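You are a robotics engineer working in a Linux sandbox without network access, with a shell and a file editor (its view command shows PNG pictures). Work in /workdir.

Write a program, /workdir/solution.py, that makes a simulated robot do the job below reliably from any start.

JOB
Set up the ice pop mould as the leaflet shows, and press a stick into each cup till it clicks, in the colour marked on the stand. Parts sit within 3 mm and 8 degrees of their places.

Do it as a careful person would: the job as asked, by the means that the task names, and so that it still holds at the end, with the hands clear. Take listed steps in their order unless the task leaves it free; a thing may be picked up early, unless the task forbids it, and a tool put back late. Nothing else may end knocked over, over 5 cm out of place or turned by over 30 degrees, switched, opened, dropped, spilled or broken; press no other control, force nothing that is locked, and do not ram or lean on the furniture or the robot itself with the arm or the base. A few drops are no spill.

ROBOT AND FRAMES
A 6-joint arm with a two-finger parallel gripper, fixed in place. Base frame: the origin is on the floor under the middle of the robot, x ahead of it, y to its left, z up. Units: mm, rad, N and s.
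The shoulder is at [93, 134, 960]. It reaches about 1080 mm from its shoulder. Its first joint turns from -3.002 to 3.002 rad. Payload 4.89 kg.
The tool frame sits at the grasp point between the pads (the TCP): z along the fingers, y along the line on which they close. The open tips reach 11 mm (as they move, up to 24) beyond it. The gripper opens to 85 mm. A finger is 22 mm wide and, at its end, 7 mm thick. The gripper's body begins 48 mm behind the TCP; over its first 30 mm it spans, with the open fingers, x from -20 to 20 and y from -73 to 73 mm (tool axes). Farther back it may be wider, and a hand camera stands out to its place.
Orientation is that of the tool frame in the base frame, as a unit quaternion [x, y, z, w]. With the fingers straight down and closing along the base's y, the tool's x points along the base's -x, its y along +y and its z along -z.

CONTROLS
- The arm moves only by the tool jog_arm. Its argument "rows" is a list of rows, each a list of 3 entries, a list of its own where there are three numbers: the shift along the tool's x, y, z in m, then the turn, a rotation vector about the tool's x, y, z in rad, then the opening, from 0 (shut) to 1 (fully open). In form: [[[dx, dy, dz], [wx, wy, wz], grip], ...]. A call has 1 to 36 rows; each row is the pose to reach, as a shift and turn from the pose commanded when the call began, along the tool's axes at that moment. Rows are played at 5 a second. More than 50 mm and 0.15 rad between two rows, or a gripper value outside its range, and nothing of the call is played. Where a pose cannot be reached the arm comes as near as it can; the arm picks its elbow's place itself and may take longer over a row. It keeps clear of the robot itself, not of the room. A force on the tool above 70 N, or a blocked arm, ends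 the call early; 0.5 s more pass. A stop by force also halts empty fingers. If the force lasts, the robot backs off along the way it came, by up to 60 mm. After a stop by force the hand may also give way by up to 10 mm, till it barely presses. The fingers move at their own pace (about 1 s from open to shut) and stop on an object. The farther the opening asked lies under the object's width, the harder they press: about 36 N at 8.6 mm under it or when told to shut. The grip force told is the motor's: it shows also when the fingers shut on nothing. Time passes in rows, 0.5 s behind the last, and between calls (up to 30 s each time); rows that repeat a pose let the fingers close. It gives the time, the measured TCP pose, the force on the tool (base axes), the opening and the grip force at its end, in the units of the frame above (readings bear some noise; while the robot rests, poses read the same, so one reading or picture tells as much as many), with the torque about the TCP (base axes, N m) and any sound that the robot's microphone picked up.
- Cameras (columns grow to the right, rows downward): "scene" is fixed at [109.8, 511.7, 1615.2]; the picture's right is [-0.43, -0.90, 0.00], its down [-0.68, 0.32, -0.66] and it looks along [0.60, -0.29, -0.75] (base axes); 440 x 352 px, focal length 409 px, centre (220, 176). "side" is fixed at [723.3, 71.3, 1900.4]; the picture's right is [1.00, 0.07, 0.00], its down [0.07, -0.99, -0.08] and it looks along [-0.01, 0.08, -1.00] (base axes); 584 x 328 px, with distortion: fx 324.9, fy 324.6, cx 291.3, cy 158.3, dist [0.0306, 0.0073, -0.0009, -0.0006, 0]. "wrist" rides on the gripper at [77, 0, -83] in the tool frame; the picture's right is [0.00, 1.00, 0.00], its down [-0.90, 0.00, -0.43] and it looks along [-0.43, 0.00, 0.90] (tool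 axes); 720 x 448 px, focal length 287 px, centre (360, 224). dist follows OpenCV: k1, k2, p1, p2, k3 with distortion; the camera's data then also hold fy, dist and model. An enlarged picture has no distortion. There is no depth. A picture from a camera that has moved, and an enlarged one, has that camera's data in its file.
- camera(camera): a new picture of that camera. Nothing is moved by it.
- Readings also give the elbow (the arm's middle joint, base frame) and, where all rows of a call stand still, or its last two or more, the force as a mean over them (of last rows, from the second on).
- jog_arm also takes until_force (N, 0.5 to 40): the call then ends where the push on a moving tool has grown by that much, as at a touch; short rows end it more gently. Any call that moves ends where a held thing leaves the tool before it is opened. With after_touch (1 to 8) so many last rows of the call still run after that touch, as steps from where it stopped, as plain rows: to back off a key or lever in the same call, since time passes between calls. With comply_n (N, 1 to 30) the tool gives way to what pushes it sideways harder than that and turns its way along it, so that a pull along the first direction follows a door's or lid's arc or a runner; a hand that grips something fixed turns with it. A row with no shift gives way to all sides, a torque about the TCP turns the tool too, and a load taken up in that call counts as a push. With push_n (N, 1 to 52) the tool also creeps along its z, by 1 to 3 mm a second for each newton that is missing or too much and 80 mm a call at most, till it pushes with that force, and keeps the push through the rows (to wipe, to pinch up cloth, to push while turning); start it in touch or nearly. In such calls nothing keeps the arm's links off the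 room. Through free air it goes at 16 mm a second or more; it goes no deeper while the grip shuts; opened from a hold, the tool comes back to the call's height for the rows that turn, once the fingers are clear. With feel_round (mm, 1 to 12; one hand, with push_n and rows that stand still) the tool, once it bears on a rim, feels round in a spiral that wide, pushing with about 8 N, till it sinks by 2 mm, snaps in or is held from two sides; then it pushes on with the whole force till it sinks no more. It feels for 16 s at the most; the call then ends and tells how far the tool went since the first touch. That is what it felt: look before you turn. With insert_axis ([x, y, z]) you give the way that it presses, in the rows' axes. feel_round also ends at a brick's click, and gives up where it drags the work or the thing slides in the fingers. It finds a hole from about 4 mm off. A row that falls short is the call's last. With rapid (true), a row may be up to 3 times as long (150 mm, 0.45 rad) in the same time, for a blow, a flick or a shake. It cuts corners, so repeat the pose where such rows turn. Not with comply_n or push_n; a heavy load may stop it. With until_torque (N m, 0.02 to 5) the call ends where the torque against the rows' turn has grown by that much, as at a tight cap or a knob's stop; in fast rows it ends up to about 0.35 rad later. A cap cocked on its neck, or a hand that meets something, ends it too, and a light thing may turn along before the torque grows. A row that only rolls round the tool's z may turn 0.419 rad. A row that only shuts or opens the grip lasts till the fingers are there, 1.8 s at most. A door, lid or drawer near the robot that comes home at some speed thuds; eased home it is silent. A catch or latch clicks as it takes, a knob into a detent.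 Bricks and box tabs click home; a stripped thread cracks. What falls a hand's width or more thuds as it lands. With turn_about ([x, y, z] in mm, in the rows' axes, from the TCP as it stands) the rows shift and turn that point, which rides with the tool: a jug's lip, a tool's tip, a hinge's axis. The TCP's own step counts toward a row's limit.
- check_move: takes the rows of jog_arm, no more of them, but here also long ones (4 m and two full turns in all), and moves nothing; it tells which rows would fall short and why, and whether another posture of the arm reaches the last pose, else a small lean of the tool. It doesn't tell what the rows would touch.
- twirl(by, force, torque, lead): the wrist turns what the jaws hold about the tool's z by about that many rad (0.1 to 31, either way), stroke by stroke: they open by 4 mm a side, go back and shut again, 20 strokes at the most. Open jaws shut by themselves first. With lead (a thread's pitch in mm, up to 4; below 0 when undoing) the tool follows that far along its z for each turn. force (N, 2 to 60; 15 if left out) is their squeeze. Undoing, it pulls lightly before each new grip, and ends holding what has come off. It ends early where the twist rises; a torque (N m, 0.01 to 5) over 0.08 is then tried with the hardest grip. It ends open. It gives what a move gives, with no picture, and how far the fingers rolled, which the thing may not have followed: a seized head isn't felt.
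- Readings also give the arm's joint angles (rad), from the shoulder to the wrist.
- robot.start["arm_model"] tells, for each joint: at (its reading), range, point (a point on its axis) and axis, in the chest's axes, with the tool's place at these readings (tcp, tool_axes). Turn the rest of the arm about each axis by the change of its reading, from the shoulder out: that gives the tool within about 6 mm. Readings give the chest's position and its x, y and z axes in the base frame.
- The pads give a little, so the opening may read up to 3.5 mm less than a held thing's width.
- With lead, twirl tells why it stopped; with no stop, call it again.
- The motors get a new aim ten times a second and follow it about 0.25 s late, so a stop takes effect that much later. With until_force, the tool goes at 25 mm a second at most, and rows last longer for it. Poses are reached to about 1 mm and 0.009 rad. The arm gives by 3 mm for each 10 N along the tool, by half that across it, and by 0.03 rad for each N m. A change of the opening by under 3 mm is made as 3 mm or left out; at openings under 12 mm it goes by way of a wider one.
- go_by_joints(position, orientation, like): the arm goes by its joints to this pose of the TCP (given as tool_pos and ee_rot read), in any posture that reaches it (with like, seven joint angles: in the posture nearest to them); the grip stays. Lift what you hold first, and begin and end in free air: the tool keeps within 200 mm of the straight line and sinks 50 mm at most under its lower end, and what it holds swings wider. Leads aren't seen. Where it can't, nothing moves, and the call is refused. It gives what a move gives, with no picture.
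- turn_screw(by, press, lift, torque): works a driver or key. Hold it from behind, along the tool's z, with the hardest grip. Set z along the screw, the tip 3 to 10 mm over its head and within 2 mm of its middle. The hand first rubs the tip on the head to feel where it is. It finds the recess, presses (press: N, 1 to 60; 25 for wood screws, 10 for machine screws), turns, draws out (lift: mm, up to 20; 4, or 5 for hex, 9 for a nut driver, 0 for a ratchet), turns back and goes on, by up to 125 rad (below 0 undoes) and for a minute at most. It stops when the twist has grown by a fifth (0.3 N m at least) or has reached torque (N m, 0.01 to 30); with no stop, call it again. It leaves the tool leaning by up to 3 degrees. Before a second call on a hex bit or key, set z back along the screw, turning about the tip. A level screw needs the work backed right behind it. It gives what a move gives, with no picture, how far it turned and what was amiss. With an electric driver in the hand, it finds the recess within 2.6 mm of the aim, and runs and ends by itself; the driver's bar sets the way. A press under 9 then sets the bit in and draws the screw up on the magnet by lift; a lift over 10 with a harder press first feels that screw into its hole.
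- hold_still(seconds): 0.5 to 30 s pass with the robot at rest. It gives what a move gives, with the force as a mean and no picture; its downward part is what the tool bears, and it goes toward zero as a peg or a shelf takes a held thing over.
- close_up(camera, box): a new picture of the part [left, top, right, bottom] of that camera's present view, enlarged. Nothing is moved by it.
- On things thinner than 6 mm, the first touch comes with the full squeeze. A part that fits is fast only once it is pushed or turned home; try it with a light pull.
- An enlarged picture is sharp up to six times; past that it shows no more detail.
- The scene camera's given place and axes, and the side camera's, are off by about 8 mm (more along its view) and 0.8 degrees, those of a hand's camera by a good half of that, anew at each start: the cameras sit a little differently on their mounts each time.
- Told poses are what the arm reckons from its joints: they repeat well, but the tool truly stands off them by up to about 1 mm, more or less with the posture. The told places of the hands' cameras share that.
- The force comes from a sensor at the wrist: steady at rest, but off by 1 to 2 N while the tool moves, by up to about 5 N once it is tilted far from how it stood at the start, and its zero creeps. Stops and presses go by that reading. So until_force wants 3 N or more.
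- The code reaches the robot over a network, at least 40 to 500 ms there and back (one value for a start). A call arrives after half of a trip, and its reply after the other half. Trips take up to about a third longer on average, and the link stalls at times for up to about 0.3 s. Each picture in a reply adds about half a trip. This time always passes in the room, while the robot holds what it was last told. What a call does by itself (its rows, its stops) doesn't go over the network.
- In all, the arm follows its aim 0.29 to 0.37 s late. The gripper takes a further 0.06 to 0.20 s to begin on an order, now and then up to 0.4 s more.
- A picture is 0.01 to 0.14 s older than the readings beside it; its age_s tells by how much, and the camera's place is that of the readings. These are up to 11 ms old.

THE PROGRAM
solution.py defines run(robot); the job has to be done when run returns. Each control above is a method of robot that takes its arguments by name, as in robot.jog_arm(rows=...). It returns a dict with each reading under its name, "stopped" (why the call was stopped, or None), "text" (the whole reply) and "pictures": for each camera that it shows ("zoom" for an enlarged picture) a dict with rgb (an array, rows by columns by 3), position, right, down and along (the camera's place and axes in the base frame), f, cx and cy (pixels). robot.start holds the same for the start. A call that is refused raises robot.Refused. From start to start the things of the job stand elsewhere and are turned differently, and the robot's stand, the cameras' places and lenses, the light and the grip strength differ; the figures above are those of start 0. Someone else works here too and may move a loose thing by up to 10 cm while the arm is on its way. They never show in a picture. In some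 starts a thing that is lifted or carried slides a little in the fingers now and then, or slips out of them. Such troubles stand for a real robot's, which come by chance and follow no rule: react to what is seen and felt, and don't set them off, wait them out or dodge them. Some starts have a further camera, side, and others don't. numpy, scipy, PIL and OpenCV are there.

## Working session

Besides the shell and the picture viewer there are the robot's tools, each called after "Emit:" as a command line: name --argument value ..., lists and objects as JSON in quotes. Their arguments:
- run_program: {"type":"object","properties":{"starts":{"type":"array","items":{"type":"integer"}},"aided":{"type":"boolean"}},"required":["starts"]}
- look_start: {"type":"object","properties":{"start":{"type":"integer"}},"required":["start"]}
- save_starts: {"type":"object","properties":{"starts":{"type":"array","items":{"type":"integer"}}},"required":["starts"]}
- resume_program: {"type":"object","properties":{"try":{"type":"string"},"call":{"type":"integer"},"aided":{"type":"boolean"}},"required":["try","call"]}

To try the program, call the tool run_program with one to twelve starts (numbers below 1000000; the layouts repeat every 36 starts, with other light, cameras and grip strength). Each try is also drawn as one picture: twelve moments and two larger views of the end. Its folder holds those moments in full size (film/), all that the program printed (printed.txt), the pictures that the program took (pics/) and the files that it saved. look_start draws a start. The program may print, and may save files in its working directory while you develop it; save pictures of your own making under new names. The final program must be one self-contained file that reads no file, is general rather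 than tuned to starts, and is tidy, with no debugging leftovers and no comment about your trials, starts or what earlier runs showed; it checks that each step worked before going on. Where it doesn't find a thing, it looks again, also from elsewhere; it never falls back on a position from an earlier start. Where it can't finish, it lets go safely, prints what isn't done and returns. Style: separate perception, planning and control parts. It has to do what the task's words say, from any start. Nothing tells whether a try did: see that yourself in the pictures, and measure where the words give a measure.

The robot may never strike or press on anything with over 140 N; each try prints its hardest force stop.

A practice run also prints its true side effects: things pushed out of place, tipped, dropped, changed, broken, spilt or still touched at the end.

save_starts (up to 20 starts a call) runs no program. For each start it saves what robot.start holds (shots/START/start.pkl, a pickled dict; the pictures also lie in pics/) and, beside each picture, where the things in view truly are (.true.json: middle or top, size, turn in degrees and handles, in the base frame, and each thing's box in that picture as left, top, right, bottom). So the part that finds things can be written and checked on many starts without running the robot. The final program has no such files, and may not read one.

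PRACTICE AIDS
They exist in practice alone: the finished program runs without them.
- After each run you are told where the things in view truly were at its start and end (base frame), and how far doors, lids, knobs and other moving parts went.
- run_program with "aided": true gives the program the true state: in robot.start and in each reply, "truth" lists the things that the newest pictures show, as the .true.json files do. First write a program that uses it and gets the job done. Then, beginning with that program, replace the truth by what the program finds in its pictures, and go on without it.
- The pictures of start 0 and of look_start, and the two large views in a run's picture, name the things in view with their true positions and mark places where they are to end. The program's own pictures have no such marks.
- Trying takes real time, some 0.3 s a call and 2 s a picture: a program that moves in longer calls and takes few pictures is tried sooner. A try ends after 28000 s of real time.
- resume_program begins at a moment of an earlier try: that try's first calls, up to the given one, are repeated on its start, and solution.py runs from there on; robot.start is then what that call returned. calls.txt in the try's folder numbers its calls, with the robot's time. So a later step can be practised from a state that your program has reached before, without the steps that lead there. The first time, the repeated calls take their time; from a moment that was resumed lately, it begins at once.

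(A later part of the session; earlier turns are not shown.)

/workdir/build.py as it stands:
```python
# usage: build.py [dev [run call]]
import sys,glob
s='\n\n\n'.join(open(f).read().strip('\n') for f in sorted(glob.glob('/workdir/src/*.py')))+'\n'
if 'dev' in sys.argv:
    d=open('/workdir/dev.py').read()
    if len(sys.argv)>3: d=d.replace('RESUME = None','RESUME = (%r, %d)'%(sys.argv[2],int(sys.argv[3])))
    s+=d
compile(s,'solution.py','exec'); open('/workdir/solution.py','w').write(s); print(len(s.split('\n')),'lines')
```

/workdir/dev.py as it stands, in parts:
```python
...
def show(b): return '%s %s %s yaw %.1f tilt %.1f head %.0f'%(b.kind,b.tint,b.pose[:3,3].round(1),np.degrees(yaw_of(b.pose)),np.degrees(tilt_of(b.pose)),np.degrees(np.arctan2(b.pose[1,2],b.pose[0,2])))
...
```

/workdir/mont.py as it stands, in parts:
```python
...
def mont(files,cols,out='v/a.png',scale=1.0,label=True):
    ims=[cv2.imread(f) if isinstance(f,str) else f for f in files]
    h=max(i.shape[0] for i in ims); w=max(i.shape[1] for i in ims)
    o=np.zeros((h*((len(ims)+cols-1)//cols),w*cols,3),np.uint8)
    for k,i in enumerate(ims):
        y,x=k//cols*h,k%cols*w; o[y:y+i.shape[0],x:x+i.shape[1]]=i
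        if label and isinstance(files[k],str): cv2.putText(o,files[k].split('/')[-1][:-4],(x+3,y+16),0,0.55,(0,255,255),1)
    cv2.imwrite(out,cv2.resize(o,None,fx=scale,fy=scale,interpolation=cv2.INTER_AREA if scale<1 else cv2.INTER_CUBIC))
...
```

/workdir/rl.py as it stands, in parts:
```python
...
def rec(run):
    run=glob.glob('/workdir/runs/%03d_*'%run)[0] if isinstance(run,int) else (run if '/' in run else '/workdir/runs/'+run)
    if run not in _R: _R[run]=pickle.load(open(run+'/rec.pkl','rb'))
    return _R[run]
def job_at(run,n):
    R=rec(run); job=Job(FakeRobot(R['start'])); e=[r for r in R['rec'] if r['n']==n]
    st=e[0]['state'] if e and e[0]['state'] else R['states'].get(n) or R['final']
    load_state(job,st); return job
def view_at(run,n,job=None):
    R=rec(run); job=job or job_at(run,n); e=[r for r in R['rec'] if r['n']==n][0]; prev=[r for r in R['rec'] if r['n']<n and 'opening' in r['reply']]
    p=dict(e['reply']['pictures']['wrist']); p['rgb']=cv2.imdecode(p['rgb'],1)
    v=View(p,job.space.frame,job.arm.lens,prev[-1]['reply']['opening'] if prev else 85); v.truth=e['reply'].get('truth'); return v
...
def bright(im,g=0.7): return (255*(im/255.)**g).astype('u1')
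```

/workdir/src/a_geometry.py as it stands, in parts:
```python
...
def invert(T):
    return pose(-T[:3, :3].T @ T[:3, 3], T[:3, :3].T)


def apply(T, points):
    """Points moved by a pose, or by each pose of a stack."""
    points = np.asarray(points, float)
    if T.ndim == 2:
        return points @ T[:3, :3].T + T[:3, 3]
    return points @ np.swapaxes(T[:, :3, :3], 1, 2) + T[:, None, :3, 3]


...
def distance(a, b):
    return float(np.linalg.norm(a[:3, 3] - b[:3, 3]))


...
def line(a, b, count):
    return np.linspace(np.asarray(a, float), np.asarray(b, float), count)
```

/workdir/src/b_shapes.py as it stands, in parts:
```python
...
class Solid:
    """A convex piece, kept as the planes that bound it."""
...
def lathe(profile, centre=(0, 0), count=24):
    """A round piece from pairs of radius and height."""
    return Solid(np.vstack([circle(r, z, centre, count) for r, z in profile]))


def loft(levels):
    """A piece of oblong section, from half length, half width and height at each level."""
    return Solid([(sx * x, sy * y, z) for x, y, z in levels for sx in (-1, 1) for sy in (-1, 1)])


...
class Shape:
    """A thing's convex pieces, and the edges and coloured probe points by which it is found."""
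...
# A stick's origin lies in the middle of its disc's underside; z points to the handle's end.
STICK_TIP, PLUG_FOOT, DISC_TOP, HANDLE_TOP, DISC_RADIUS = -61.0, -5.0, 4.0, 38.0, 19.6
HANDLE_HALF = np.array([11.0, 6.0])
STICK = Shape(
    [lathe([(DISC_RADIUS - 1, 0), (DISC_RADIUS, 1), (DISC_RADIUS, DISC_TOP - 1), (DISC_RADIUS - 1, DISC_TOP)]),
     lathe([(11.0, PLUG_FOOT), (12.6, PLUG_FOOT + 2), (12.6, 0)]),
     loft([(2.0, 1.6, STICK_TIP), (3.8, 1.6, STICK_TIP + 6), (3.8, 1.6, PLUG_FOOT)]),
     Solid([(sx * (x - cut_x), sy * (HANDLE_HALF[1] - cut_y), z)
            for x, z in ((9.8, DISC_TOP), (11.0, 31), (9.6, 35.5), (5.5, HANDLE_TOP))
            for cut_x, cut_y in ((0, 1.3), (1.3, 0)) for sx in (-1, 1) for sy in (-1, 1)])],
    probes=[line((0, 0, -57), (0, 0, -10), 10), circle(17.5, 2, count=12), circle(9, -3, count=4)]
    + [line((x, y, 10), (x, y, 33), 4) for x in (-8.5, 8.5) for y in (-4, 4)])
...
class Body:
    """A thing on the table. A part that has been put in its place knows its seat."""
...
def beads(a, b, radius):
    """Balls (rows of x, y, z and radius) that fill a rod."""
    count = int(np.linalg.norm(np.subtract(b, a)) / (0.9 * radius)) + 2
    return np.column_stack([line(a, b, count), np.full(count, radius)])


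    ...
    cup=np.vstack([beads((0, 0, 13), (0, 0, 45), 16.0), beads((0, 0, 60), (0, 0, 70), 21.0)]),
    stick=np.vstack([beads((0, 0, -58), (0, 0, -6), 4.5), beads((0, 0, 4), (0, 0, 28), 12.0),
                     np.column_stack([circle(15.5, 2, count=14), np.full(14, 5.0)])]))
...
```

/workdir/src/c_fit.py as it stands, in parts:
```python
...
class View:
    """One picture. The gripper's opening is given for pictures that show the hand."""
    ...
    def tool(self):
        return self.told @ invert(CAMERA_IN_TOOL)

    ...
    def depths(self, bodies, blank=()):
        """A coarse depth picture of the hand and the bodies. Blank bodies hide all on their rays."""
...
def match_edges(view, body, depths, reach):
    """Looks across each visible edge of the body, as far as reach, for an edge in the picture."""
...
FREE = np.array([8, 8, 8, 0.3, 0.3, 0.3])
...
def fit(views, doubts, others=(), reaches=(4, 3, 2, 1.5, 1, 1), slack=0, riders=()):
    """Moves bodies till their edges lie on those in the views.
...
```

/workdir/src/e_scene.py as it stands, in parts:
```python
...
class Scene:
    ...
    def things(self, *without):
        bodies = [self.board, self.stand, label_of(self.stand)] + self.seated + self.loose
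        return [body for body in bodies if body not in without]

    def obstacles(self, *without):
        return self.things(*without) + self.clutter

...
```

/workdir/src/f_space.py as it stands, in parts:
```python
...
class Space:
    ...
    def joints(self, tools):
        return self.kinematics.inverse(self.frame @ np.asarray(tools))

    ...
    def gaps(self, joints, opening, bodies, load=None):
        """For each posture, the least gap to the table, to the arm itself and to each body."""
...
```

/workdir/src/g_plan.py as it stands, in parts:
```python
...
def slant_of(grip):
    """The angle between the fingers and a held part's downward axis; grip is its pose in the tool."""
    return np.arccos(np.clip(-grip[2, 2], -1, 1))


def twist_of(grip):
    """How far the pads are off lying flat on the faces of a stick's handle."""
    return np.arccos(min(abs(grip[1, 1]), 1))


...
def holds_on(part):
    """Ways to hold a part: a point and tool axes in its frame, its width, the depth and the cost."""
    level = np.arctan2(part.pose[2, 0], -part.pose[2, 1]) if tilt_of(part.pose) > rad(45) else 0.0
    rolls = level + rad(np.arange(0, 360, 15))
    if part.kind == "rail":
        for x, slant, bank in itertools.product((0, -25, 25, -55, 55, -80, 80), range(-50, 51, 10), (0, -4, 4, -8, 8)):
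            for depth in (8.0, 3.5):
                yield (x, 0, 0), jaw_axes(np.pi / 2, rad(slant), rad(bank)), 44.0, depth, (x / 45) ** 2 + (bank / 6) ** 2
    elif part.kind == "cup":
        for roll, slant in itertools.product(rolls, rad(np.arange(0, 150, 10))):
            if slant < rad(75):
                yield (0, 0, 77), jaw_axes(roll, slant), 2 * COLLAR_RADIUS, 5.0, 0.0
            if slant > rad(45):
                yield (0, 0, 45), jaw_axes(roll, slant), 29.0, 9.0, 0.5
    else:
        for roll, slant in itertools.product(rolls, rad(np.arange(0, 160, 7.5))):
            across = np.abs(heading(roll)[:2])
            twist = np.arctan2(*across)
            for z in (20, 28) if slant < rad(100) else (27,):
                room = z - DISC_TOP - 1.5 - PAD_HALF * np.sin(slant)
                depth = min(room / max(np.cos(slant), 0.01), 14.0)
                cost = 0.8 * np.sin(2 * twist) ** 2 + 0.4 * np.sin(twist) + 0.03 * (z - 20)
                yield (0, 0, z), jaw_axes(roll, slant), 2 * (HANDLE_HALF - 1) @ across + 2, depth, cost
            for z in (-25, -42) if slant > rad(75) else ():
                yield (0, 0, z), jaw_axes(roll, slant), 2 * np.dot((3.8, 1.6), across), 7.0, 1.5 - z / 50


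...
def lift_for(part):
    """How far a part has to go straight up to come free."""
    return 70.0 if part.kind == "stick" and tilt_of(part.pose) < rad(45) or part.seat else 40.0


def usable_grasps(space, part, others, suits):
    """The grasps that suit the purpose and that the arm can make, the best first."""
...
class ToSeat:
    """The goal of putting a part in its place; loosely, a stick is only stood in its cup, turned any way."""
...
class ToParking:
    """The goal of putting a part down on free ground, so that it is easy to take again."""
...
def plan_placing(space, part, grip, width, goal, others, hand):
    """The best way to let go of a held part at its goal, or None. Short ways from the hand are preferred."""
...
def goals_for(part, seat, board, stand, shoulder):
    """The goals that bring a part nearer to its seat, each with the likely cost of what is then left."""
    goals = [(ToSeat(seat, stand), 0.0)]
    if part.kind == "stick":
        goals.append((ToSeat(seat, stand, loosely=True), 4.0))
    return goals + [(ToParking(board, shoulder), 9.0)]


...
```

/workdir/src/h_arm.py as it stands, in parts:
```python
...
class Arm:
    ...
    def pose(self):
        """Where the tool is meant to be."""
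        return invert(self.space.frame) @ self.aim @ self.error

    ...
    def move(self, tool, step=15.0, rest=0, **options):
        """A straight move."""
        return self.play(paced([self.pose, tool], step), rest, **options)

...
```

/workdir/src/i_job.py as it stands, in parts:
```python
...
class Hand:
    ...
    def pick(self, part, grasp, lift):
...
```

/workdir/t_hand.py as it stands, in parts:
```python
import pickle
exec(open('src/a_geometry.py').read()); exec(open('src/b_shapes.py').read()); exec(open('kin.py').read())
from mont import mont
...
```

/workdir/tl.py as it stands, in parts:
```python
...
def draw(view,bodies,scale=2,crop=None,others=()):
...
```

```bash
cd /workdir && cat > t2.py <<'E'
exec(open('/workdir/rl.py').read())
R=rec(12); job=job_at(12,19); sc=job.scene; V=[]
for e in R['rec']:
    if e['name']=='close_up':
        p=dict(e['reply']['pictures']['zoom']); p['rgb']=cv2.imdecode(p['rgb'],1); V.append(View(p,job.space.frame,job.arm.lens,85)); print(p['rgb'].shape,p['f'])
p=[b for b in sc.loose if b.tint=='yellow' and b.pose[2,3]<40][0]
if __name__=='__main__':
  print(fit(V,{p:FREE},sc.things(p),slack=0),show(p))
  mont([bright(draw(v,[p],1)) for v in V],2)
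E
python3 t2.py
```

```text
(448, 720, 3) 1211.6
(448, 720, 3) 1211.6
(448, 720, 3) 1211.6
(448, 720, 3) 1211.6
{Body(kind='stick', shape=<__main__.Shape object at 0x7fac735a9010>, pose=array([[   0.2 ,   -0.83,    0.53,  185.84],
       [  -0.22,   -0.56,   -0.8 , -128.11],
       [   0.95,    0.04,   -0.3 ,   19.57],
       [   0.  ,    0.  ,    0.  ,    1.  ]]), tint='yellow', seat=None, tries=0): (0.7858199813843623, 630)} stick yellow [ 185.8 -128.1   19.6] yaw -49 tilt 107.2 head -56
```

View /workdir/v/a.png

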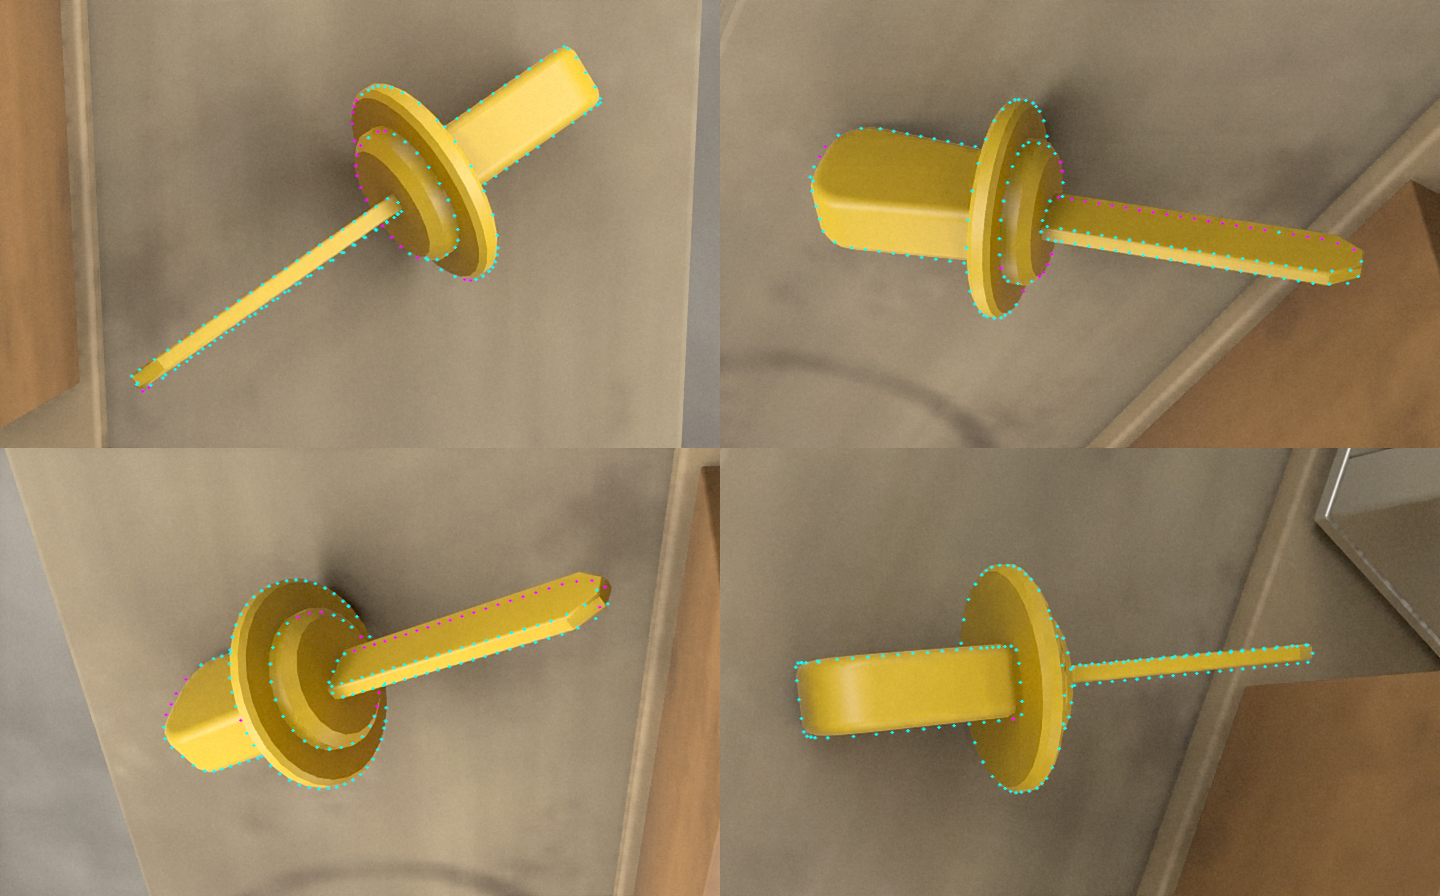

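```bash
cd /workdir && cat > t3.py <<'E'
exec(open('/workdir/t2.py').read().split("if __name__")[0])
P=dict(sw=5.0,st=1.5,tw=2.6,tl=6,tip=-61,pr=12.8,pf=-5,pr0=11.0,pc=2.5,dr=19.6,dt=4,dc=1.0,db=0.3,h0=9.8,h1=11,z1=31,h2=9.6,z2=35.5,h3=5.5,ht=38,hy=6,cut=1.0)
def mk(P):
    g=type('o',(),P)
    return Shape([lathe([(g.dr-g.db,0),(g.dr,g.db),(g.dr,g.dt-g.dc),(g.dr-g.dc,g.dt)]),lathe([(g.pr0,g.pf),(g.pr,g.pf+g.pc),(g.pr,0)]),
      loft([(g.tw,g.st,g.tip),(g.sw,g.st,g.tip+g.tl),(g.sw,g.st,g.pf)]),
      Solid([(sx*(x-cx),sy*(g.hy-cy),z) for x,z in ((g.h0,g.dt),(g.h1,g.z1),(g.h2,g.z2),(g.h3,g.ht)) for cx,cy in ((0,g.cut),(g.cut,0)) for sx in (-1,1) for sy in (-1,1)])],probes=[STICK.probes])
D=[v.depths(sc.things(p)) for v in V]
def cost(P):
    b=Body('stick',mk(P),p.pose,'yellow'); o=np.concatenate([(lambda m:np.where(m.weights>0,m.offsets,9))(match_edges(v,b,d,1.0)) for v,d in zip(V,D)])
    return np.mean(1-np.exp(-0.5*(o/1.5)**2))
for it in range(4):
    p.shape=mk(P); fit(V,{p:FREE},sc.things(p),reaches=(1.5,1,1,0.7),slack=0.3)
    for k in P:
        c=[(cost({**P,k:P[k]+d})+0.002*abs(d),P[k]+d) for d in (-0.6,-0.3,-0.15,0,0.15,0.3,0.6) if k not in('db','cut') or P[k]+d>0.05]
        P[k]=min(c)[1]
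    print(round(cost(P),3),{k:round(v,2) for k,v in P.items()})
p.shape=mk(P); print(show(p),p.middle)
mont([bright(draw(v,[p],1)) for v in V],2)
E
python3 t3.py
```

```text
(448, 720, 3) 1211.6
(448, 720, 3) 1211.6
(448, 720, 3) 1211.6
(448, 720, 3) 1211.6
0.11 {'sw': 4.85, 'st': 1.5, 'tw': 2.6, 'tl': 5.4, 'tip': -61.3, 'pr': 12.95, 'pf': -5.3, 'pr0': 10.7, 'pc': 1.9, 'dr': 19.45, 'dt': 4.15, 'dc': 1.0, 'db': 0.6, 'h0': 9.2, 'h1': 11, 'z1': 31, 'h2': 9.3, 'z2': 35.5, 'h3': 5.5, 'ht': 38, 'hy': 6, 'cut': 1.0}
0.097 {'sw': 4.85, 'st': 1.5, 'tw': 2.0, 'tl': 5.4, 'tip': -61.3, 'pr': 12.95, 'pf': -5.3, 'pr0': 10.7, 'pc': 1.9, 'dr': 19.45, 'dt': 4.15, 'dc': 1.0, 'db': 0.75, 'h0': 9.2, 'h1': 11.15, 'z1': 30.85, 'h2': 9.3, 'z2': 35.35, 'h3': 5.5, 'ht': 38, 'hy': 6, 'cut': 1.0}
0.094 {'sw': 4.85, 'st': 1.5, 'tw': 2.0, 'tl': 5.4, 'tip': -61.3, 'pr': 12.95, 'pf': -5.3, 'pr0': 10.55, 'pc': 1.9, 'dr': 19.45, 'dt': 4.15, 'dc': 1.0, 'db': 0.75, 'h0': 9.2, 'h1': 11.15, 'z1': 30.85, 'h2': 9.3, 'z2': 35.35, 'h3': 5.5, 'ht': 38, 'hy': 6, 'cut': 1.0}
0.093 {'sw': 4.85, 'st': 1.5, 'tw': 2.0, 'tl': 5.4, 'tip': -61.3, 'pr': 12.95, 'pf': -5.3, 'pr0': 10.55, 'pc': 1.9, 'dr': 19.45, 'dt': 4.15, 'dc': 1.0, 'db': 0.75, 'h0': 9.2, 'h1': 11.15, 'z1': 30.85, 'h2': 9.3, 'z2': 35.35, 'h3': 5.5, 'ht': 38, 'hy': 6, 'cut': 1.0}
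stick yellow [ 186.  -128.    19.5] yaw -58 tilt 106.7 head -56 [ 179.81 -118.73   22.88]
```

View /workdir/v/a.png

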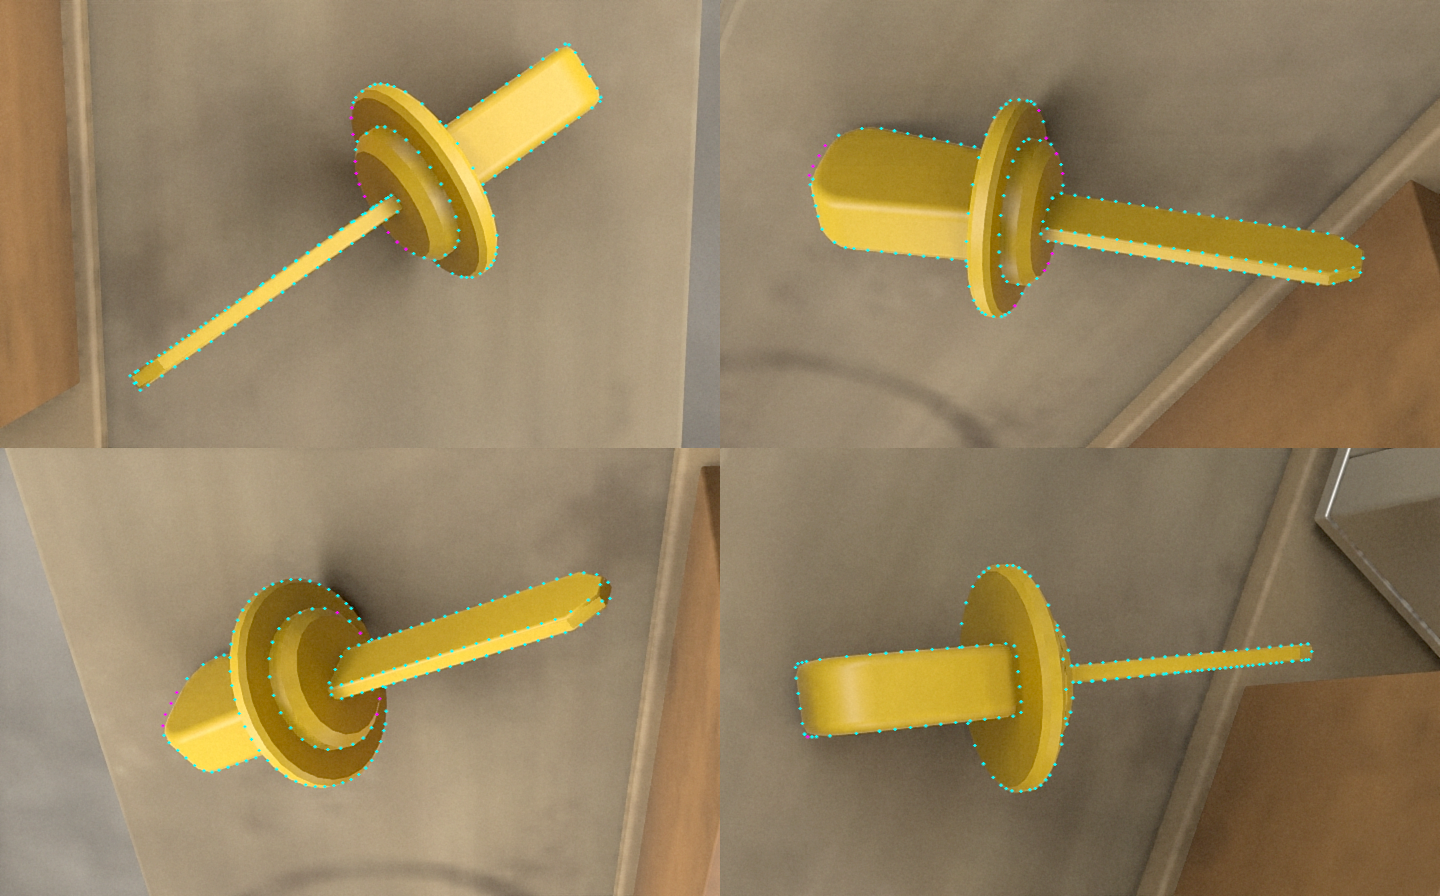

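```bash
cd /workdir && python3 - <<'E'
p='src/b_shapes.py'; s=open(p).read()
a=s.index('STICK_TIP, PLUG_FOOT'); b=s.index('    probes=[line((0, 0, -57)')
s=s[:a]+'''STICK_TIP, PLUG_FOOT, DISC_TOP, HANDLE_TOP, DISC_RADIUS = -61.2, -5.2, 4.1, 38.0, 19.5
HANDLE_HALF, STEM_HALF = np.array([11.0, 6.0]), np.array([4.9, 1.5])
STICK = Shape(
    [lathe([(DISC_RADIUS - 0.7, 0), (DISC_RADIUS, 0.7), (DISC_RADIUS, DISC_TOP - 1), (DISC_RADIUS - 1, DISC_TOP)]),
     lathe([(10.6, PLUG_FOOT), (13.0, PLUG_FOOT + 2), (13.0, 0)]),
     loft([(2.1, STEM_HALF[1], STICK_TIP), (*STEM_HALF, STICK_TIP + 5.4), (*STEM_HALF, PLUG_FOOT)]),
     Solid([(sx * (x - cut_x), sy * (HANDLE_HALF[1] - cut_y), z)
            for x, z in ((9.2, DISC_TOP), (11.1, 31), (9.3, 35.4), (5.5, HANDLE_TOP))
            for cut_x, cut_y in ((0, 1), (1, 0)) for sx in (-1, 1) for sy in (-1, 1)])],
'''+s[b:]
s=s.replace('beads((0, 0, -58), (0, 0, -6), 4.5)','beads((0, 0, -57), (0, 0, -6), 5.0)')
open(p,'w').write(s)
p='src/g_plan.py'; s=open(p).read()
s=s.replace('2 * np.dot((3.8, 1.6), across)','2 * STEM_HALF @ across')
open(p,'w').write(s)
E
python3 build.py dev 011_start0 162; tail -1 runs/011_start0/calls.txt; grep -n "" runs/011_start0/calls.txt | sed -n '160,163p'
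```

```text
1842 lines
187 417.7 s camera
160:160 359.5 s camera
161:161 362.3 s jog_arm
162:162 362.5 s camera
163:163 373.0 s jog_arm
```

Emit:
resume_program --try "011_start0" --call 162 --aided true

```text
start 0: the program ran to its end; ended at 826 s after 247 calls; force stops 0; side effects: none; picture: runs/013_start0/film.png
truly, at the start (base frame, mm): blue rail middle [655.0, 464.0, 766.0], turned -45.0 degrees; blue rail middle [973.0, 146.0, 766.0], turned -45.0 degrees; mould cup middle [529.0, 569.0, 781.0], turned -155.0 degrees; mould cup middle [440.0, 391.0, 781.0], turned -31.0 degrees; mould cup middle [542.0, 260.0, 781.0], turned 57.0 degrees; mould cup middle [514.0, 332.0, 781.0], turned 67.0 degrees; mould cup middle [563.0, 405.0, 790.0], turned 180.0 degrees; mould cup middle [629.0, 195.0, 781.0], turned 18.0 degrees; red pop stick middle [1008.0, -37.0, 758.0], turned 29.0 degrees; yellow pop stick middle [785.0, 22.0, 763.0], turned -101.0 degrees; green pop stick middle [955.0, 13.0, 802.0], turned -128.0 degrees; red pop stick middle [969.0, -91.0, 763.0], turned -71.0 degrees; yellow pop stick middle [884.0, 127.0, 804.0], turned -45.0 degrees; green pop stick middle [898.0, 64.0, 799.0], turned 147.0 degrees; mould stand middle [742.0, 233.0, 794.0], turned -45.0 degrees; mould board middle [767.0, 258.0, 775.0], turned -45.0 degrees
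truly, at the end (base frame, mm): blue rail middle [765.0, 256.0, 828.0], turned -45.0 degrees; blue rail middle [720.0, 211.0, 828.0], turned 135.0 degrees; mould cup middle [759.0, 171.0, 804.0], turned 147.0 degrees; mould cup middle [680.0, 250.0, 804.0], turned -50.0 degrees; mould cup middle [804.0, 216.0, 804.0], turned 63.0 degrees; mould cup middle [765.0, 256.0, 804.0], turned -176.0 degrees; mould cup middle [726.0, 295.0, 804.0], turned -2.0 degrees; red pop stick middle [1008.0, -37.0, 758.0], turned 29.0 degrees; yellow pop stick middle [785.0, 22.0, 763.0], turned -101.0 degrees; green pop stick middle [953.0, 11.0, 799.0], turned -128.0 degrees; red pop stick middle [578.0, 423.0, 772.0], turned 164.0 degrees; yellow pop stick middle [884.0, 127.0, 804.0], turned -45.0 degrees; green pop stick middle [898.0, 64.0, 799.0], turned 147.0 degrees; mould stand middle [742.0, 233.0, 794.0], turned -45.0 degrees; mould board middle [767.0, 258.0, 775.0], turned -45.0 degrees; orange t-shirt middle [522.0, 778.0, 777.0], its own corners (two of the hem, then the upper outer ends) [[465.0, 722.0, 742.0], [509.0, 781.0, 741.0], [622.0, 746.0, 741.0], [425.0, 798.0, 741.0]], the middle of its top edge [590.0, 828.0, 745.0], 19% lying open
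"solution.py", line 1728, in advance
    self.hand.pick(move.part, move.grasp, lift_for(move.part))
    ~~~~~~~~~~~~~~^^^^^^^^^^^^^^^^^^^^^^^^^^^^^^^^^^^^^^^^^^^^
  File "solution.py", line 1614, in pick
    raise Setback(f"a {part.kind} did not come up")
<run_path>.Setback: a stick did not come up
```

```bash
cd /workdir && grep -E "MOVE|SETBACK" runs/013_start0/dev.log | cut -c1-170; sed -n '1,45p' runs/013_start0/dev.log | cut -c1-200; tail -22 runs/013_start0/dev.log | head -10| cut -c1-200
```

```text
[162]   MOVE stick red [394.3 -59.   18.8] yaw 156.4 tilt 110.3 head 68 ToParking  cost 2.6+0.8 w 10 slant 120 twist 84 lean 10/13
[178]   MOVE stick red [-239.3    9.    27.1] yaw 27.5 tilt 109.8 head -60 ToParking  cost 2.2+0.3 w 10 slant 105 twist 82 lean 5/3
[194]   MOVE stick red [-238.7    9.6   27.1] yaw 28.2 tilt 109.4 head -61 ToParking  cost 2.2+0.4 w 10 slant 112 twist 89 lean 3/6
[210]   MOVE stick red [-239.7    9.6   27.8] yaw 30.1 tilt 104.3 head -60 ToParking  cost 2.2+0.2 w 10 slant 105 twist 89 lean 1/2
[226]   MOVE stick red [-238.7    8.5   29. ] yaw 30.0 tilt 104.8 head -60 ToParking  cost 2.2+0.2 w 10 slant 105 twist 90 lean 0/2
[242]   MOVE stick red [-239.1   10.1   28.6] yaw 29.4 tilt 104.9 head -60 ToParking  cost 2.2+0.2 w 10 slant 105 twist 89 lean 0/2
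[258]   MOVE stick red [-239.3    9.7   29.7] yaw 29.0 tilt 105.0 head -61 ToParking  cost 2.2+0.2 w 10 slant 105 twist 88 lean 0/3
[274]   MOVE stick red [-239.3    9.3   28.2] yaw 29.6 tilt 104.7 head -60 ToParking  cost 2.2+0.2 w 10 slant 105 twist 90 lean 0/2
[290]   MOVE stick red [-238.8    9.7   28.4] yaw 29.6 tilt 105.0 head -60 ToParking  cost 2.2+0.2 w 10 slant 105 twist 90 lean 0/2
[306]   MOVE stick red [-239.7    9.5   27.5] yaw 29.7 tilt 105.3 head -60 ToParking  cost 2.2+0.2 w 10 slant 105 twist 90 lean 0/2
[322]   MOVE stick red [-239.     9.3   28.8] yaw 29.5 tilt 105.3 head -60 ToParking  cost 2.2+0.2 w 10 slant 105 twist 90 lean 0/2
[338]   MOVE stick red [-238.6   10.4   27.6] yaw 29.6 tilt 106.1 head -61 ToParking  cost 2.2+0.2 w 10 slant 105 twist 90 lean 1/2
[354]   MOVE stick red [-238.4    9.7   27.3] yaw 28.5 tilt 109.4 head -61 ToParking  cost 2.2+0.4 w 10 slant 105 twist 88 lean 4/3
[370]   MOVE stick red [-239.9    9.6   29.3] yaw 29.9 tilt 107.0 head -60 ToParking  cost 2.2+0.3 w 10 slant 105 twist 89 lean 2/2
[386]   MOVE stick red [-238.5    9.6   28.5] yaw 29.5 tilt 105.7 head -60 ToParking  cost 2.2+0.2 w 10 slant 105 twist 89 lean 1/2
[402]   MOVE stick red [-238.8    9.7   27.7] yaw 29.8 tilt 105.3 head -60 ToParking  cost 2.2+0.2 w 10 slant 105 twist 89 lean 0/2
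[409] SETBACK a stick did not come up
[162] ADVANCE back left stick t 362.8 cpu 0
[162]   MOVE stick red [394.3 -59.   18.8] yaw 156.4 tilt 110.3 head 68 ToParking  cost 2.6+0.8 w 10 slant 120 twist 84 lean 10/13
[163]     jog 3 {} t 367.1 [-17.3  -7.8 322.7] F [ 0.1 -0.6 -0.7] op 23.7 ff 0.1 
[165]    confirm True stick red [393.9 -58.9  19.6] yaw 156.3 tilt 110.0 head 68 moved [ 0.4  0.7 -0.4 -0.3 -0.1  0.2] edges 0.87/138 share 1.00/0.93
[167]     jog 6 {'until_force': 5.0} t 375.8 [384.1 -83.7  44.7] F [-0.3 -0.4  0.3] op 23.7 ff 0.0 
[168]     jog 3 {} t 377.7 [384.4 -83.6  44.2] F [ 0.6 -0.3  1. ] op 10.4 ff 36.1 
[169]     jog 7 {'until_force': 10.0} t 380.5 [384.4 -83.5  84.1] F [ 0.3  0.  -0.3] op 10.4 ff 35.7 
[170]    confirm True stick red [393.4 -62.4  61.5] yaw 155.2 tilt 111.4 head 67 moved [-1.3  1.2 -3.9  1.2 -1.4  0.3] edges 0.90/40 share 1.00/0.31
[172]    confirm True stick red [-237.9    8.5   67. ] yaw 28.2 tilt 105.7 head -60 moved [ 1.  -1.2  4.3 -1.5  0.8  3.5] edges 0.93/41 share 0.98/0.31
[172]    hover: tool [-254.    34.3   52.5] lean 13 grip [-22.1  -0.3  29.5] slant 119.5 twist 80.2 off [ 1.3 -1.1 -2.5 -1.3  1.3  1.3]
[174]     jog 11 {'until_force': 5.0} t 392.0 [-253.5   34.3   51.6] F [1.8 0.1 4. ] op 10.4 ff 36.1 
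[175]     jog 3 {} t 393.6 [-253.5   34.5   50.7] F [ 0.2 -0.2  0.6] op 21.8 ff 0.1 
[176]     jog 8 {'until_force': 10.0} t 396.8 [-258.8   43.    98.9] F [ 0.2 -0.2 -0.2] op 21.8 ff 0.1 
[177]    confirm True stick red [-239.3    9.    27.1] yaw 27.5 tilt 109.8 head -60 moved [ 0.1  0.5  1.1  2.8 -0.2 -2.1] edges 0.96/132 share 1.00/0.88
[178] ADVANCE back left stick t 399.2 cpu 4
[178]   MOVE stick red [-239.3    9.    27.1] yaw 27.5 tilt 109.8 head -60 ToParking  cost 2.2+0.3 w 10 slant 105 twist 82 lean 5/3
[179]     jog 3 {} t 403.9 [-259.2   43.8  190.6] F [-0.2 -0.6  0.8] op 24.8 ff 0.1 
[181]    confirm True stick red [-239.7    9.3   28. ] yaw 28.7 tilt 110.7 head -60 moved [-0.1  0.7 -0.7  0.9 -0.2 -4. ] edges 0.94/156 share 1.00/1.00
[183]     jog 6 {'until_force': 5.0} t 414.3 [-248.8   28.8   52.7] F [ 0.4 -1.1  0.1] op 24.8 ff 0.0 
[184]     jog 3 {} t 416.2 [-248.8   28.8   52.7] F [ 0.  -0.6  0.2] op 10.0 ff 35.7 
[185]     jog 7 {'until_force': 10.0} t 419.0 [-248.8   28.9   93.1] F [ 0.4 -0.7 -0.5] op 10.0 ff 35.9 
[186]    confirm True stick red [-237.8   10.3   68.1] yaw 29.9 tilt 111.0 head -58 moved [ 1.8 -0.1  0.3  0.3  1.4  0.8] edges 0.94/98 share 1.00/1.00
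[188]    confirm True stick red [-240.    10.8   69.1] yaw 28.5 tilt 107.2 head -60 moved [ 0.  -0.1 -0.   0.  -0.1 -0.1] edges 0.93/98 share 1.00/1.00
[188]    hover: tool [-251.8   30.5   52.1] lean 1 grip [23.9 -0.1 23.2] slant 106.2 twist 85.0 off [ 0.5  0.4  0.6  0.2  0.2 -0. ]
[190]     jog 11 {'until_force': 5.0} t 425.2 [-252.    30.7   51.2] F [0.1 0.  3.3] op 10.0 ff 35.6 
[191]     jog 3 {} t 426.8 [-252.    30.5   50.4] F [ 0.2 -0.1  0.4] op 20.4 ff 0.1 
[192]     jog 8 {'until_force': 10.0} t 430.0 [-251.6   30.   100.2] F [ 0.3 -0.7 -0.2] op 20.4 ff 0.1 
[193]    confirm True stick red [-238.7    9.6   27.1] yaw 28.2 tilt 109.4 head -61 moved [ 0.9  0.3  1.   2.3 -1.5 -3.7] edges 0.83/182 share 1.00/1.00
[194] ADVANCE back left stick t 432.4 cpu 8
[194]   MOVE stick red [-238.7    9.6   27.1] yaw 28.2 tilt 109.4 head -61 ToParking  cost 2.2+0.4 w 10 slant 112 twist 89 lean 3/6
[195]     jog 3 {} t 437.2 [-251.8   30.8  190.4] F [ 0.1 -0.3  0.2] op 23.7 ff 0.0 
[197]    confirm True stick red [-238.4    9.7   26.4] yaw 29.3 tilt 111.0 head -61 moved [ 0.3 -0.6  0.2  1.6  0.2 -2.7] edges 0.85/129 share 0.99/1.00
[199]     jog 6 {'until_force': 5.0} t 443.4 [-248.4   30.9   52.3] F [0.1 0.2 0.5] op 23.7 ff 0.0 
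[200]     jog 3 {} t 445.3 [-248.4   30.9   52.3] F [-0.4  0.2  0.7] op 10.0 ff 35.9 
[201]     jog 7 {'until_force': 10.0} t 448.1 [-248.4   30.6   92.4] F [ 0.  -0.4 -0.4] op 10.0 ff 35.6 
[202]    confirm True stick red [-237.5   10.4   67.8] yaw 30.3 tilt 111.6 head -61 moved [ 1.1  1.5 -0.8  0.7  0.9 -0.9] edges 0.91/117 share 1.00/1.00
[204]    confirm True stick red [-240.8   10.7   69.7] yaw 29.5 tilt 107.1 head -60 moved [ 0.   0.  -0.  -0.1  0.   0.7] edges 0.91/119 share 1.00/1.00
[204]    hover: tool [-253.    31.9   51.3] lean 8 grip [22.2 -0.  26. ] slant 114.7 twist 88.3 off [ 0.8 -0.4  1.3 -0.3  0.  -0.6]
[206]     jog 11 {'until_force': 5.0} t 454.3 [-251.9   31.9   50.6] F [-0.2 -0.4  4.3] op 10.0 ff 35.9 
[207]     jog 3 {} t 456.0 [-252.8   31.7   48.6] F [ 0.2 -0.2  0.8] op 20.7 ff 0.1 
[208]     jog 8 {'until_force': 10.0} t 459.2 [-257.1   36.7   98.7] F [ 0.3 -0.7  0.8] op 20.7 ff 0.0 
[209]    confirm True stick red [-239.7    9.6   27.8] yaw 30.1 tilt 104.3 head -60 moved [-0.1  0.8  0.3 -2.7  0.4  1.1] edges 0.82/133 share 0.92/1.00
[210] ADVANCE back left stick t 461.6 cpu 12
[210]   MOVE stick red [-239.7    9.6   27.8] yaw 30.1 tilt 104.3 head -60 ToParking  cost 2.2+0.2 w 10 slant 105 twist 89 lean 1/2
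[211]     jog 3 {} t 466.9 [-257.6   37.7  190.7] F [ 0.3 -1.  -0.3] op 23.7 ff 0.0 
[405]    confirm True stick red [-238.2    9.1   26.7] yaw 29.5 tilt 106.7 head -60 moved [ 0.3 -0.7  1.1  1.3  0.   1.4] edges 0.79/161 share 1.00/1.00
[407]     jog 6 {'until_force': 5.0} t 822.0 [-250.2   29.3   51.7] F [ 0.2 -0.6  0.8] op 23.7 ff 0.0 
[408]     jog 3 {} t 823.8 [-250.2   29.3   51.8] F [ 0.5 -0.8  0.7] op 10.0 ff 35.5 
[409]     jog 7 {'until_force': 10.0} t 826.0 [-250.3   29.4   90.9] F [ 0.1 -0.6 -0.9] op 0.0 ff 29.5 stopped in row 6: the held thing left the tool; the commanded pose is now the measured one
[409] SETBACK a stick did not come up
[409] Traceback (most recent call last):
  File "solution.py", line 1836, in run
    try: job.run()
         ~~~~~~~^^
  File "solution.py", line 1738, in run
```

```bash
cd /workdir && cat > t4.py <<'E'
exec(open('/workdir/rl.py').read())
job=job_at(13,210); sc=job.scene; sp=job.space; print(sp.shoulder)
part=[b for b in sc.loose if b.tint=='red' and b.pose[0,3]<0][0]; others=sc.obstacles(part); seat=sc.seats[8]
names=['table','self']+[o.kind for o in others]
for goal in (ToSeat(seat,sc.stand),ToSeat(seat,sc.stand,True)):
    G=usable_grasps(sp,part,others,goal.suits); print(len(G))
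    for g in G[:8]:
        grip=invert(g.tool)@part.pose; pl=plan_placing(sp,part,grip,g.width,goal,others,g.tool); J=sp.joints(g.tool); gp=sp.gaps(J,g.opening,others)[0]
        print('cost %.1f lean %.0f slant %.0f twist %.0f'%(g.cost,np.degrees(np.arccos(-g.tool[2,2])),np.degrees(slant_of(grip)),np.degrees(twist_of(grip))),'camz %.2f'%g.tool[2,0],[(names[j],round(float(gp[j]),1)) for j in np.argsort(gp)[:2]],pl and round(pl.cost,1),pl and pl.tool[:3,2])
E
python3 t4.py
```

```text
[-316.66 -647.93  220.3 ]
20
cost 5.0 lean 37 slant 68 twist 89 camz -0.60 [('board', 3.3), ('table', 12.3)] None None
cost 5.0 lean 37 slant 68 twist 89 camz 0.60 [('board', 3.3), ('table', 12.3)] None None
cost 5.3 lean 29 slant 75 twist 89 camz -0.49 [('board', 3.3), ('table', 12.3)] None None
cost 5.3 lean 29 slant 75 twist 89 camz 0.49 [('board', 3.3), ('table', 12.3)] None None
cost 5.5 lean 37 slant 68 twist 89 camz -0.60 [('board', 3.3), ('table', 12.3)] None None
cost 5.5 lean 37 slant 68 twist 89 camz 0.60 [('board', 3.3), ('table', 12.3)] None None
cost 5.7 lean 29 slant 75 twist 89 camz -0.49 [('board', 3.3), ('table', 12.3)] None None
cost 5.7 lean 29 slant 75 twist 89 camz 0.49 [('board', 3.3), ('table', 12.3)] None None
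20
cost 5.0 lean 37 slant 68 twist 89 camz -0.60 [('board', 3.3), ('table', 12.3)] 2.7 [ 0.9   0.22 -0.38]
cost 5.0 lean 37 slant 68 twist 89 camz 0.60 [('board', 3.3), ('table', 12.3)] 2.7 [ 0.9   0.22 -0.38]
cost 5.3 lean 29 slant 75 twist 89 camz -0.49 [('board', 3.3), ('table', 12.3)] 3.2 [ 0.94  0.23 -0.26]
cost 5.3 lean 29 slant 75 twist 89 camz 0.49 [('board', 3.3), ('table', 12.3)] 3.2 [ 0.94  0.23 -0.26]
cost 5.5 lean 37 slant 68 twist 89 camz -0.60 [('board', 3.3), ('table', 12.3)] 2.4 [ 0.9   0.22 -0.38]
cost 5.5 lean 37 slant 68 twist 89 camz 0.60 [('board', 3.3), ('table', 12.3)] 2.4 [ 0.9   0.22 -0.38]
cost 5.7 lean 29 slant 75 twist 89 camz -0.49 [('board', 3.3), ('table', 12.3)] 2.9 [ 0.94  0.23 -0.26]
cost 5.7 lean 29 slant 75 twist 89 camz 0.49 [('board', 3.3), ('table', 12.3)] 2.9 [ 0.94  0.23 -0.26]
```

```bash
cd /workdir && python3 - <<'E'
p='src/g_plan.py'; s=open(p).read()
s=s.replace('(ToParking(board, shoulder), 9.0)]','(ToParking(board, shoulder), 12.0 + 10 * part.tries)]')
open(p,'w').write(s)
p='src/i_job.py'; s=open(p).read()
s=s.replace('''        self.hand.pick(move.part, move.grasp, lift_for(move.part))
''','''        move.part.tries += 1
        self.hand.pick(move.part, move.grasp, lift_for(move.part))
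''')
open(p,'w').write(s)
E
python3 build.py dev 013_start0 178
```

```text
1843 lines
```

Emit:
resume_program --try "013_start0" --call 178 --aided true

```text
start 0: the program ran to its end; ended at 409 s after 3 calls; force stops 0; side effects: none; picture: runs/014_start0/film.png
truly, at the start (base frame, mm): blue rail middle [655.0, 464.0, 766.0], turned -45.0 degrees; blue rail middle [973.0, 146.0, 766.0], turned -45.0 degrees; mould cup middle [529.0, 569.0, 781.0], turned -155.0 degrees; mould cup middle [440.0, 391.0, 781.0], turned -31.0 degrees; mould cup middle [542.0, 260.0, 781.0], turned 57.0 degrees; mould cup middle [514.0, 332.0, 781.0], turned 67.0 degrees; mould cup middle [563.0, 405.0, 790.0], turned 180.0 degrees; mould cup middle [629.0, 195.0, 781.0], turned 18.0 degrees; red pop stick middle [1008.0, -37.0, 758.0], turned 29.0 degrees; yellow pop stick middle [785.0, 22.0, 763.0], turned -101.0 degrees; green pop stick middle [955.0, 13.0, 802.0], turned -128.0 degrees; red pop stick middle [969.0, -91.0, 763.0], turned -71.0 degrees; yellow pop stick middle [884.0, 127.0, 804.0], turned -45.0 degrees; green pop stick middle [898.0, 64.0, 799.0], turned 147.0 degrees; mould stand middle [742.0, 233.0, 794.0], turned -45.0 degrees; mould board middle [767.0, 258.0, 775.0], turned -45.0 degrees
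truly, at the end (base frame, mm): blue rail middle [765.0, 256.0, 828.0], turned -45.0 degrees; blue rail middle [720.0, 211.0, 828.0], turned 135.0 degrees; mould cup middle [759.0, 171.0, 804.0], turned 147.0 degrees; mould cup middle [680.0, 250.0, 804.0], turned -50.0 degrees; mould cup middle [720.0, 211.0, 804.0], turned 67.0 degrees; mould cup middle [804.0, 216.0, 804.0], turned 63.0 degrees; mould cup middle [765.0, 256.0, 804.0], turned -176.0 degrees; mould cup middle [726.0, 295.0, 804.0], turned -2.0 degrees; red pop stick middle [1008.0, -37.0, 758.0], turned 29.0 degrees; yellow pop stick middle [785.0, 22.0, 763.0], turned -101.0 degrees; green pop stick middle [955.0, 12.0, 802.0], turned -128.0 degrees; red pop stick middle [589.0, 451.0, 773.0], turned 168.0 degrees; yellow pop stick middle [884.0, 127.0, 804.0], turned -45.0 degrees; green pop stick middle [898.0, 64.0, 799.0], turned 147.0 degrees; mould stand middle [742.0, 233.0, 794.0], turned -45.0 degrees; mould board middle [767.0, 258.0, 775.0], turned -45.0 degrees
~~~~~~~~~~~~~~^^^^^^^^^^^^^^^^^^^^^^^^^^^^^^^^^^^^^^^^^^^^
  File "solution.py", line 1604, in pick
    tool = self._aim_at(part, grasp.tool)
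  File "solution.py", line 1621, in _aim_at
    raise Setback(f"a {part.kind} is not where it was seen")
<run_path>.Setback: a stick is not where it was seen
```

```bash
cd /workdir && cut -c1-200 runs/014_start0/dev.log | head -6; cat > t1.py <<'E'
exec(open('/workdir/rl.py').read())
R=rec(14)
for e in R['rec']:
    F=invert(e['frame']); print(e['n'],e['name'],[(apply(F,t['centre']).round(0),t['yaw'],t['tilt']) for t in e['reply'].get('truth',[]) if 'red' in t['name']], e['reply'].get('ft_force'))
n=181
job=job_at(14,n); v=view_at(14,n,job); sc=job.scene; p=min([b for b in sc.loose if b.tint=='red'],key=lambda b:distance(b.pose,v.tool)); print(p.middle)
mont([bright(draw(v,[p],1.4))],1)
E
python3 t1.py
```

```text
[178] ADVANCE back left stick t 397.6 cpu 0
[178]   MOVE stick red [-239.3    9.    27.1] yaw 27.5 tilt 109.8 head -60 ToSeat loosely cost 6.1+2.6 w 23 slant 68 twist 82 lean 42/67
[179]     jog 3 {} t 401.2 [-259.    43.6  229.7] F [ 0.4 -0.3  0.7] op 37.7 ff 0.0 
[181]    confirm False stick red [-239.3    9.    27.1] yaw 27.5 tilt 109.8 head -60 moved [0. 0. 0. 0. 0. 0.] edges 0.32/128 share 0.69/1.00
[181] SETBACK a stick is not where it was seen
[181] Traceback (most recent call last):
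179 jog_arm [(array([379.,  -3.,  18.]), 29.0, 86), (array([-262.,   45.,   33.]), 168.0, 112)] [0.1, -0.5, 0.7]
180 jog_arm [(array([379.,  -3.,  18.]), 29.0, 86), (array([-262.,   45.,   33.]), 168.0, 112)] [0.0, -0.8, -0.3]
181 camera [(array([379.,  -3.,  18.]), 29.0, 86), (array([-262.,   45.,   33.]), 168.0, 112)] None
[-244.83   18.47   31.05]
```

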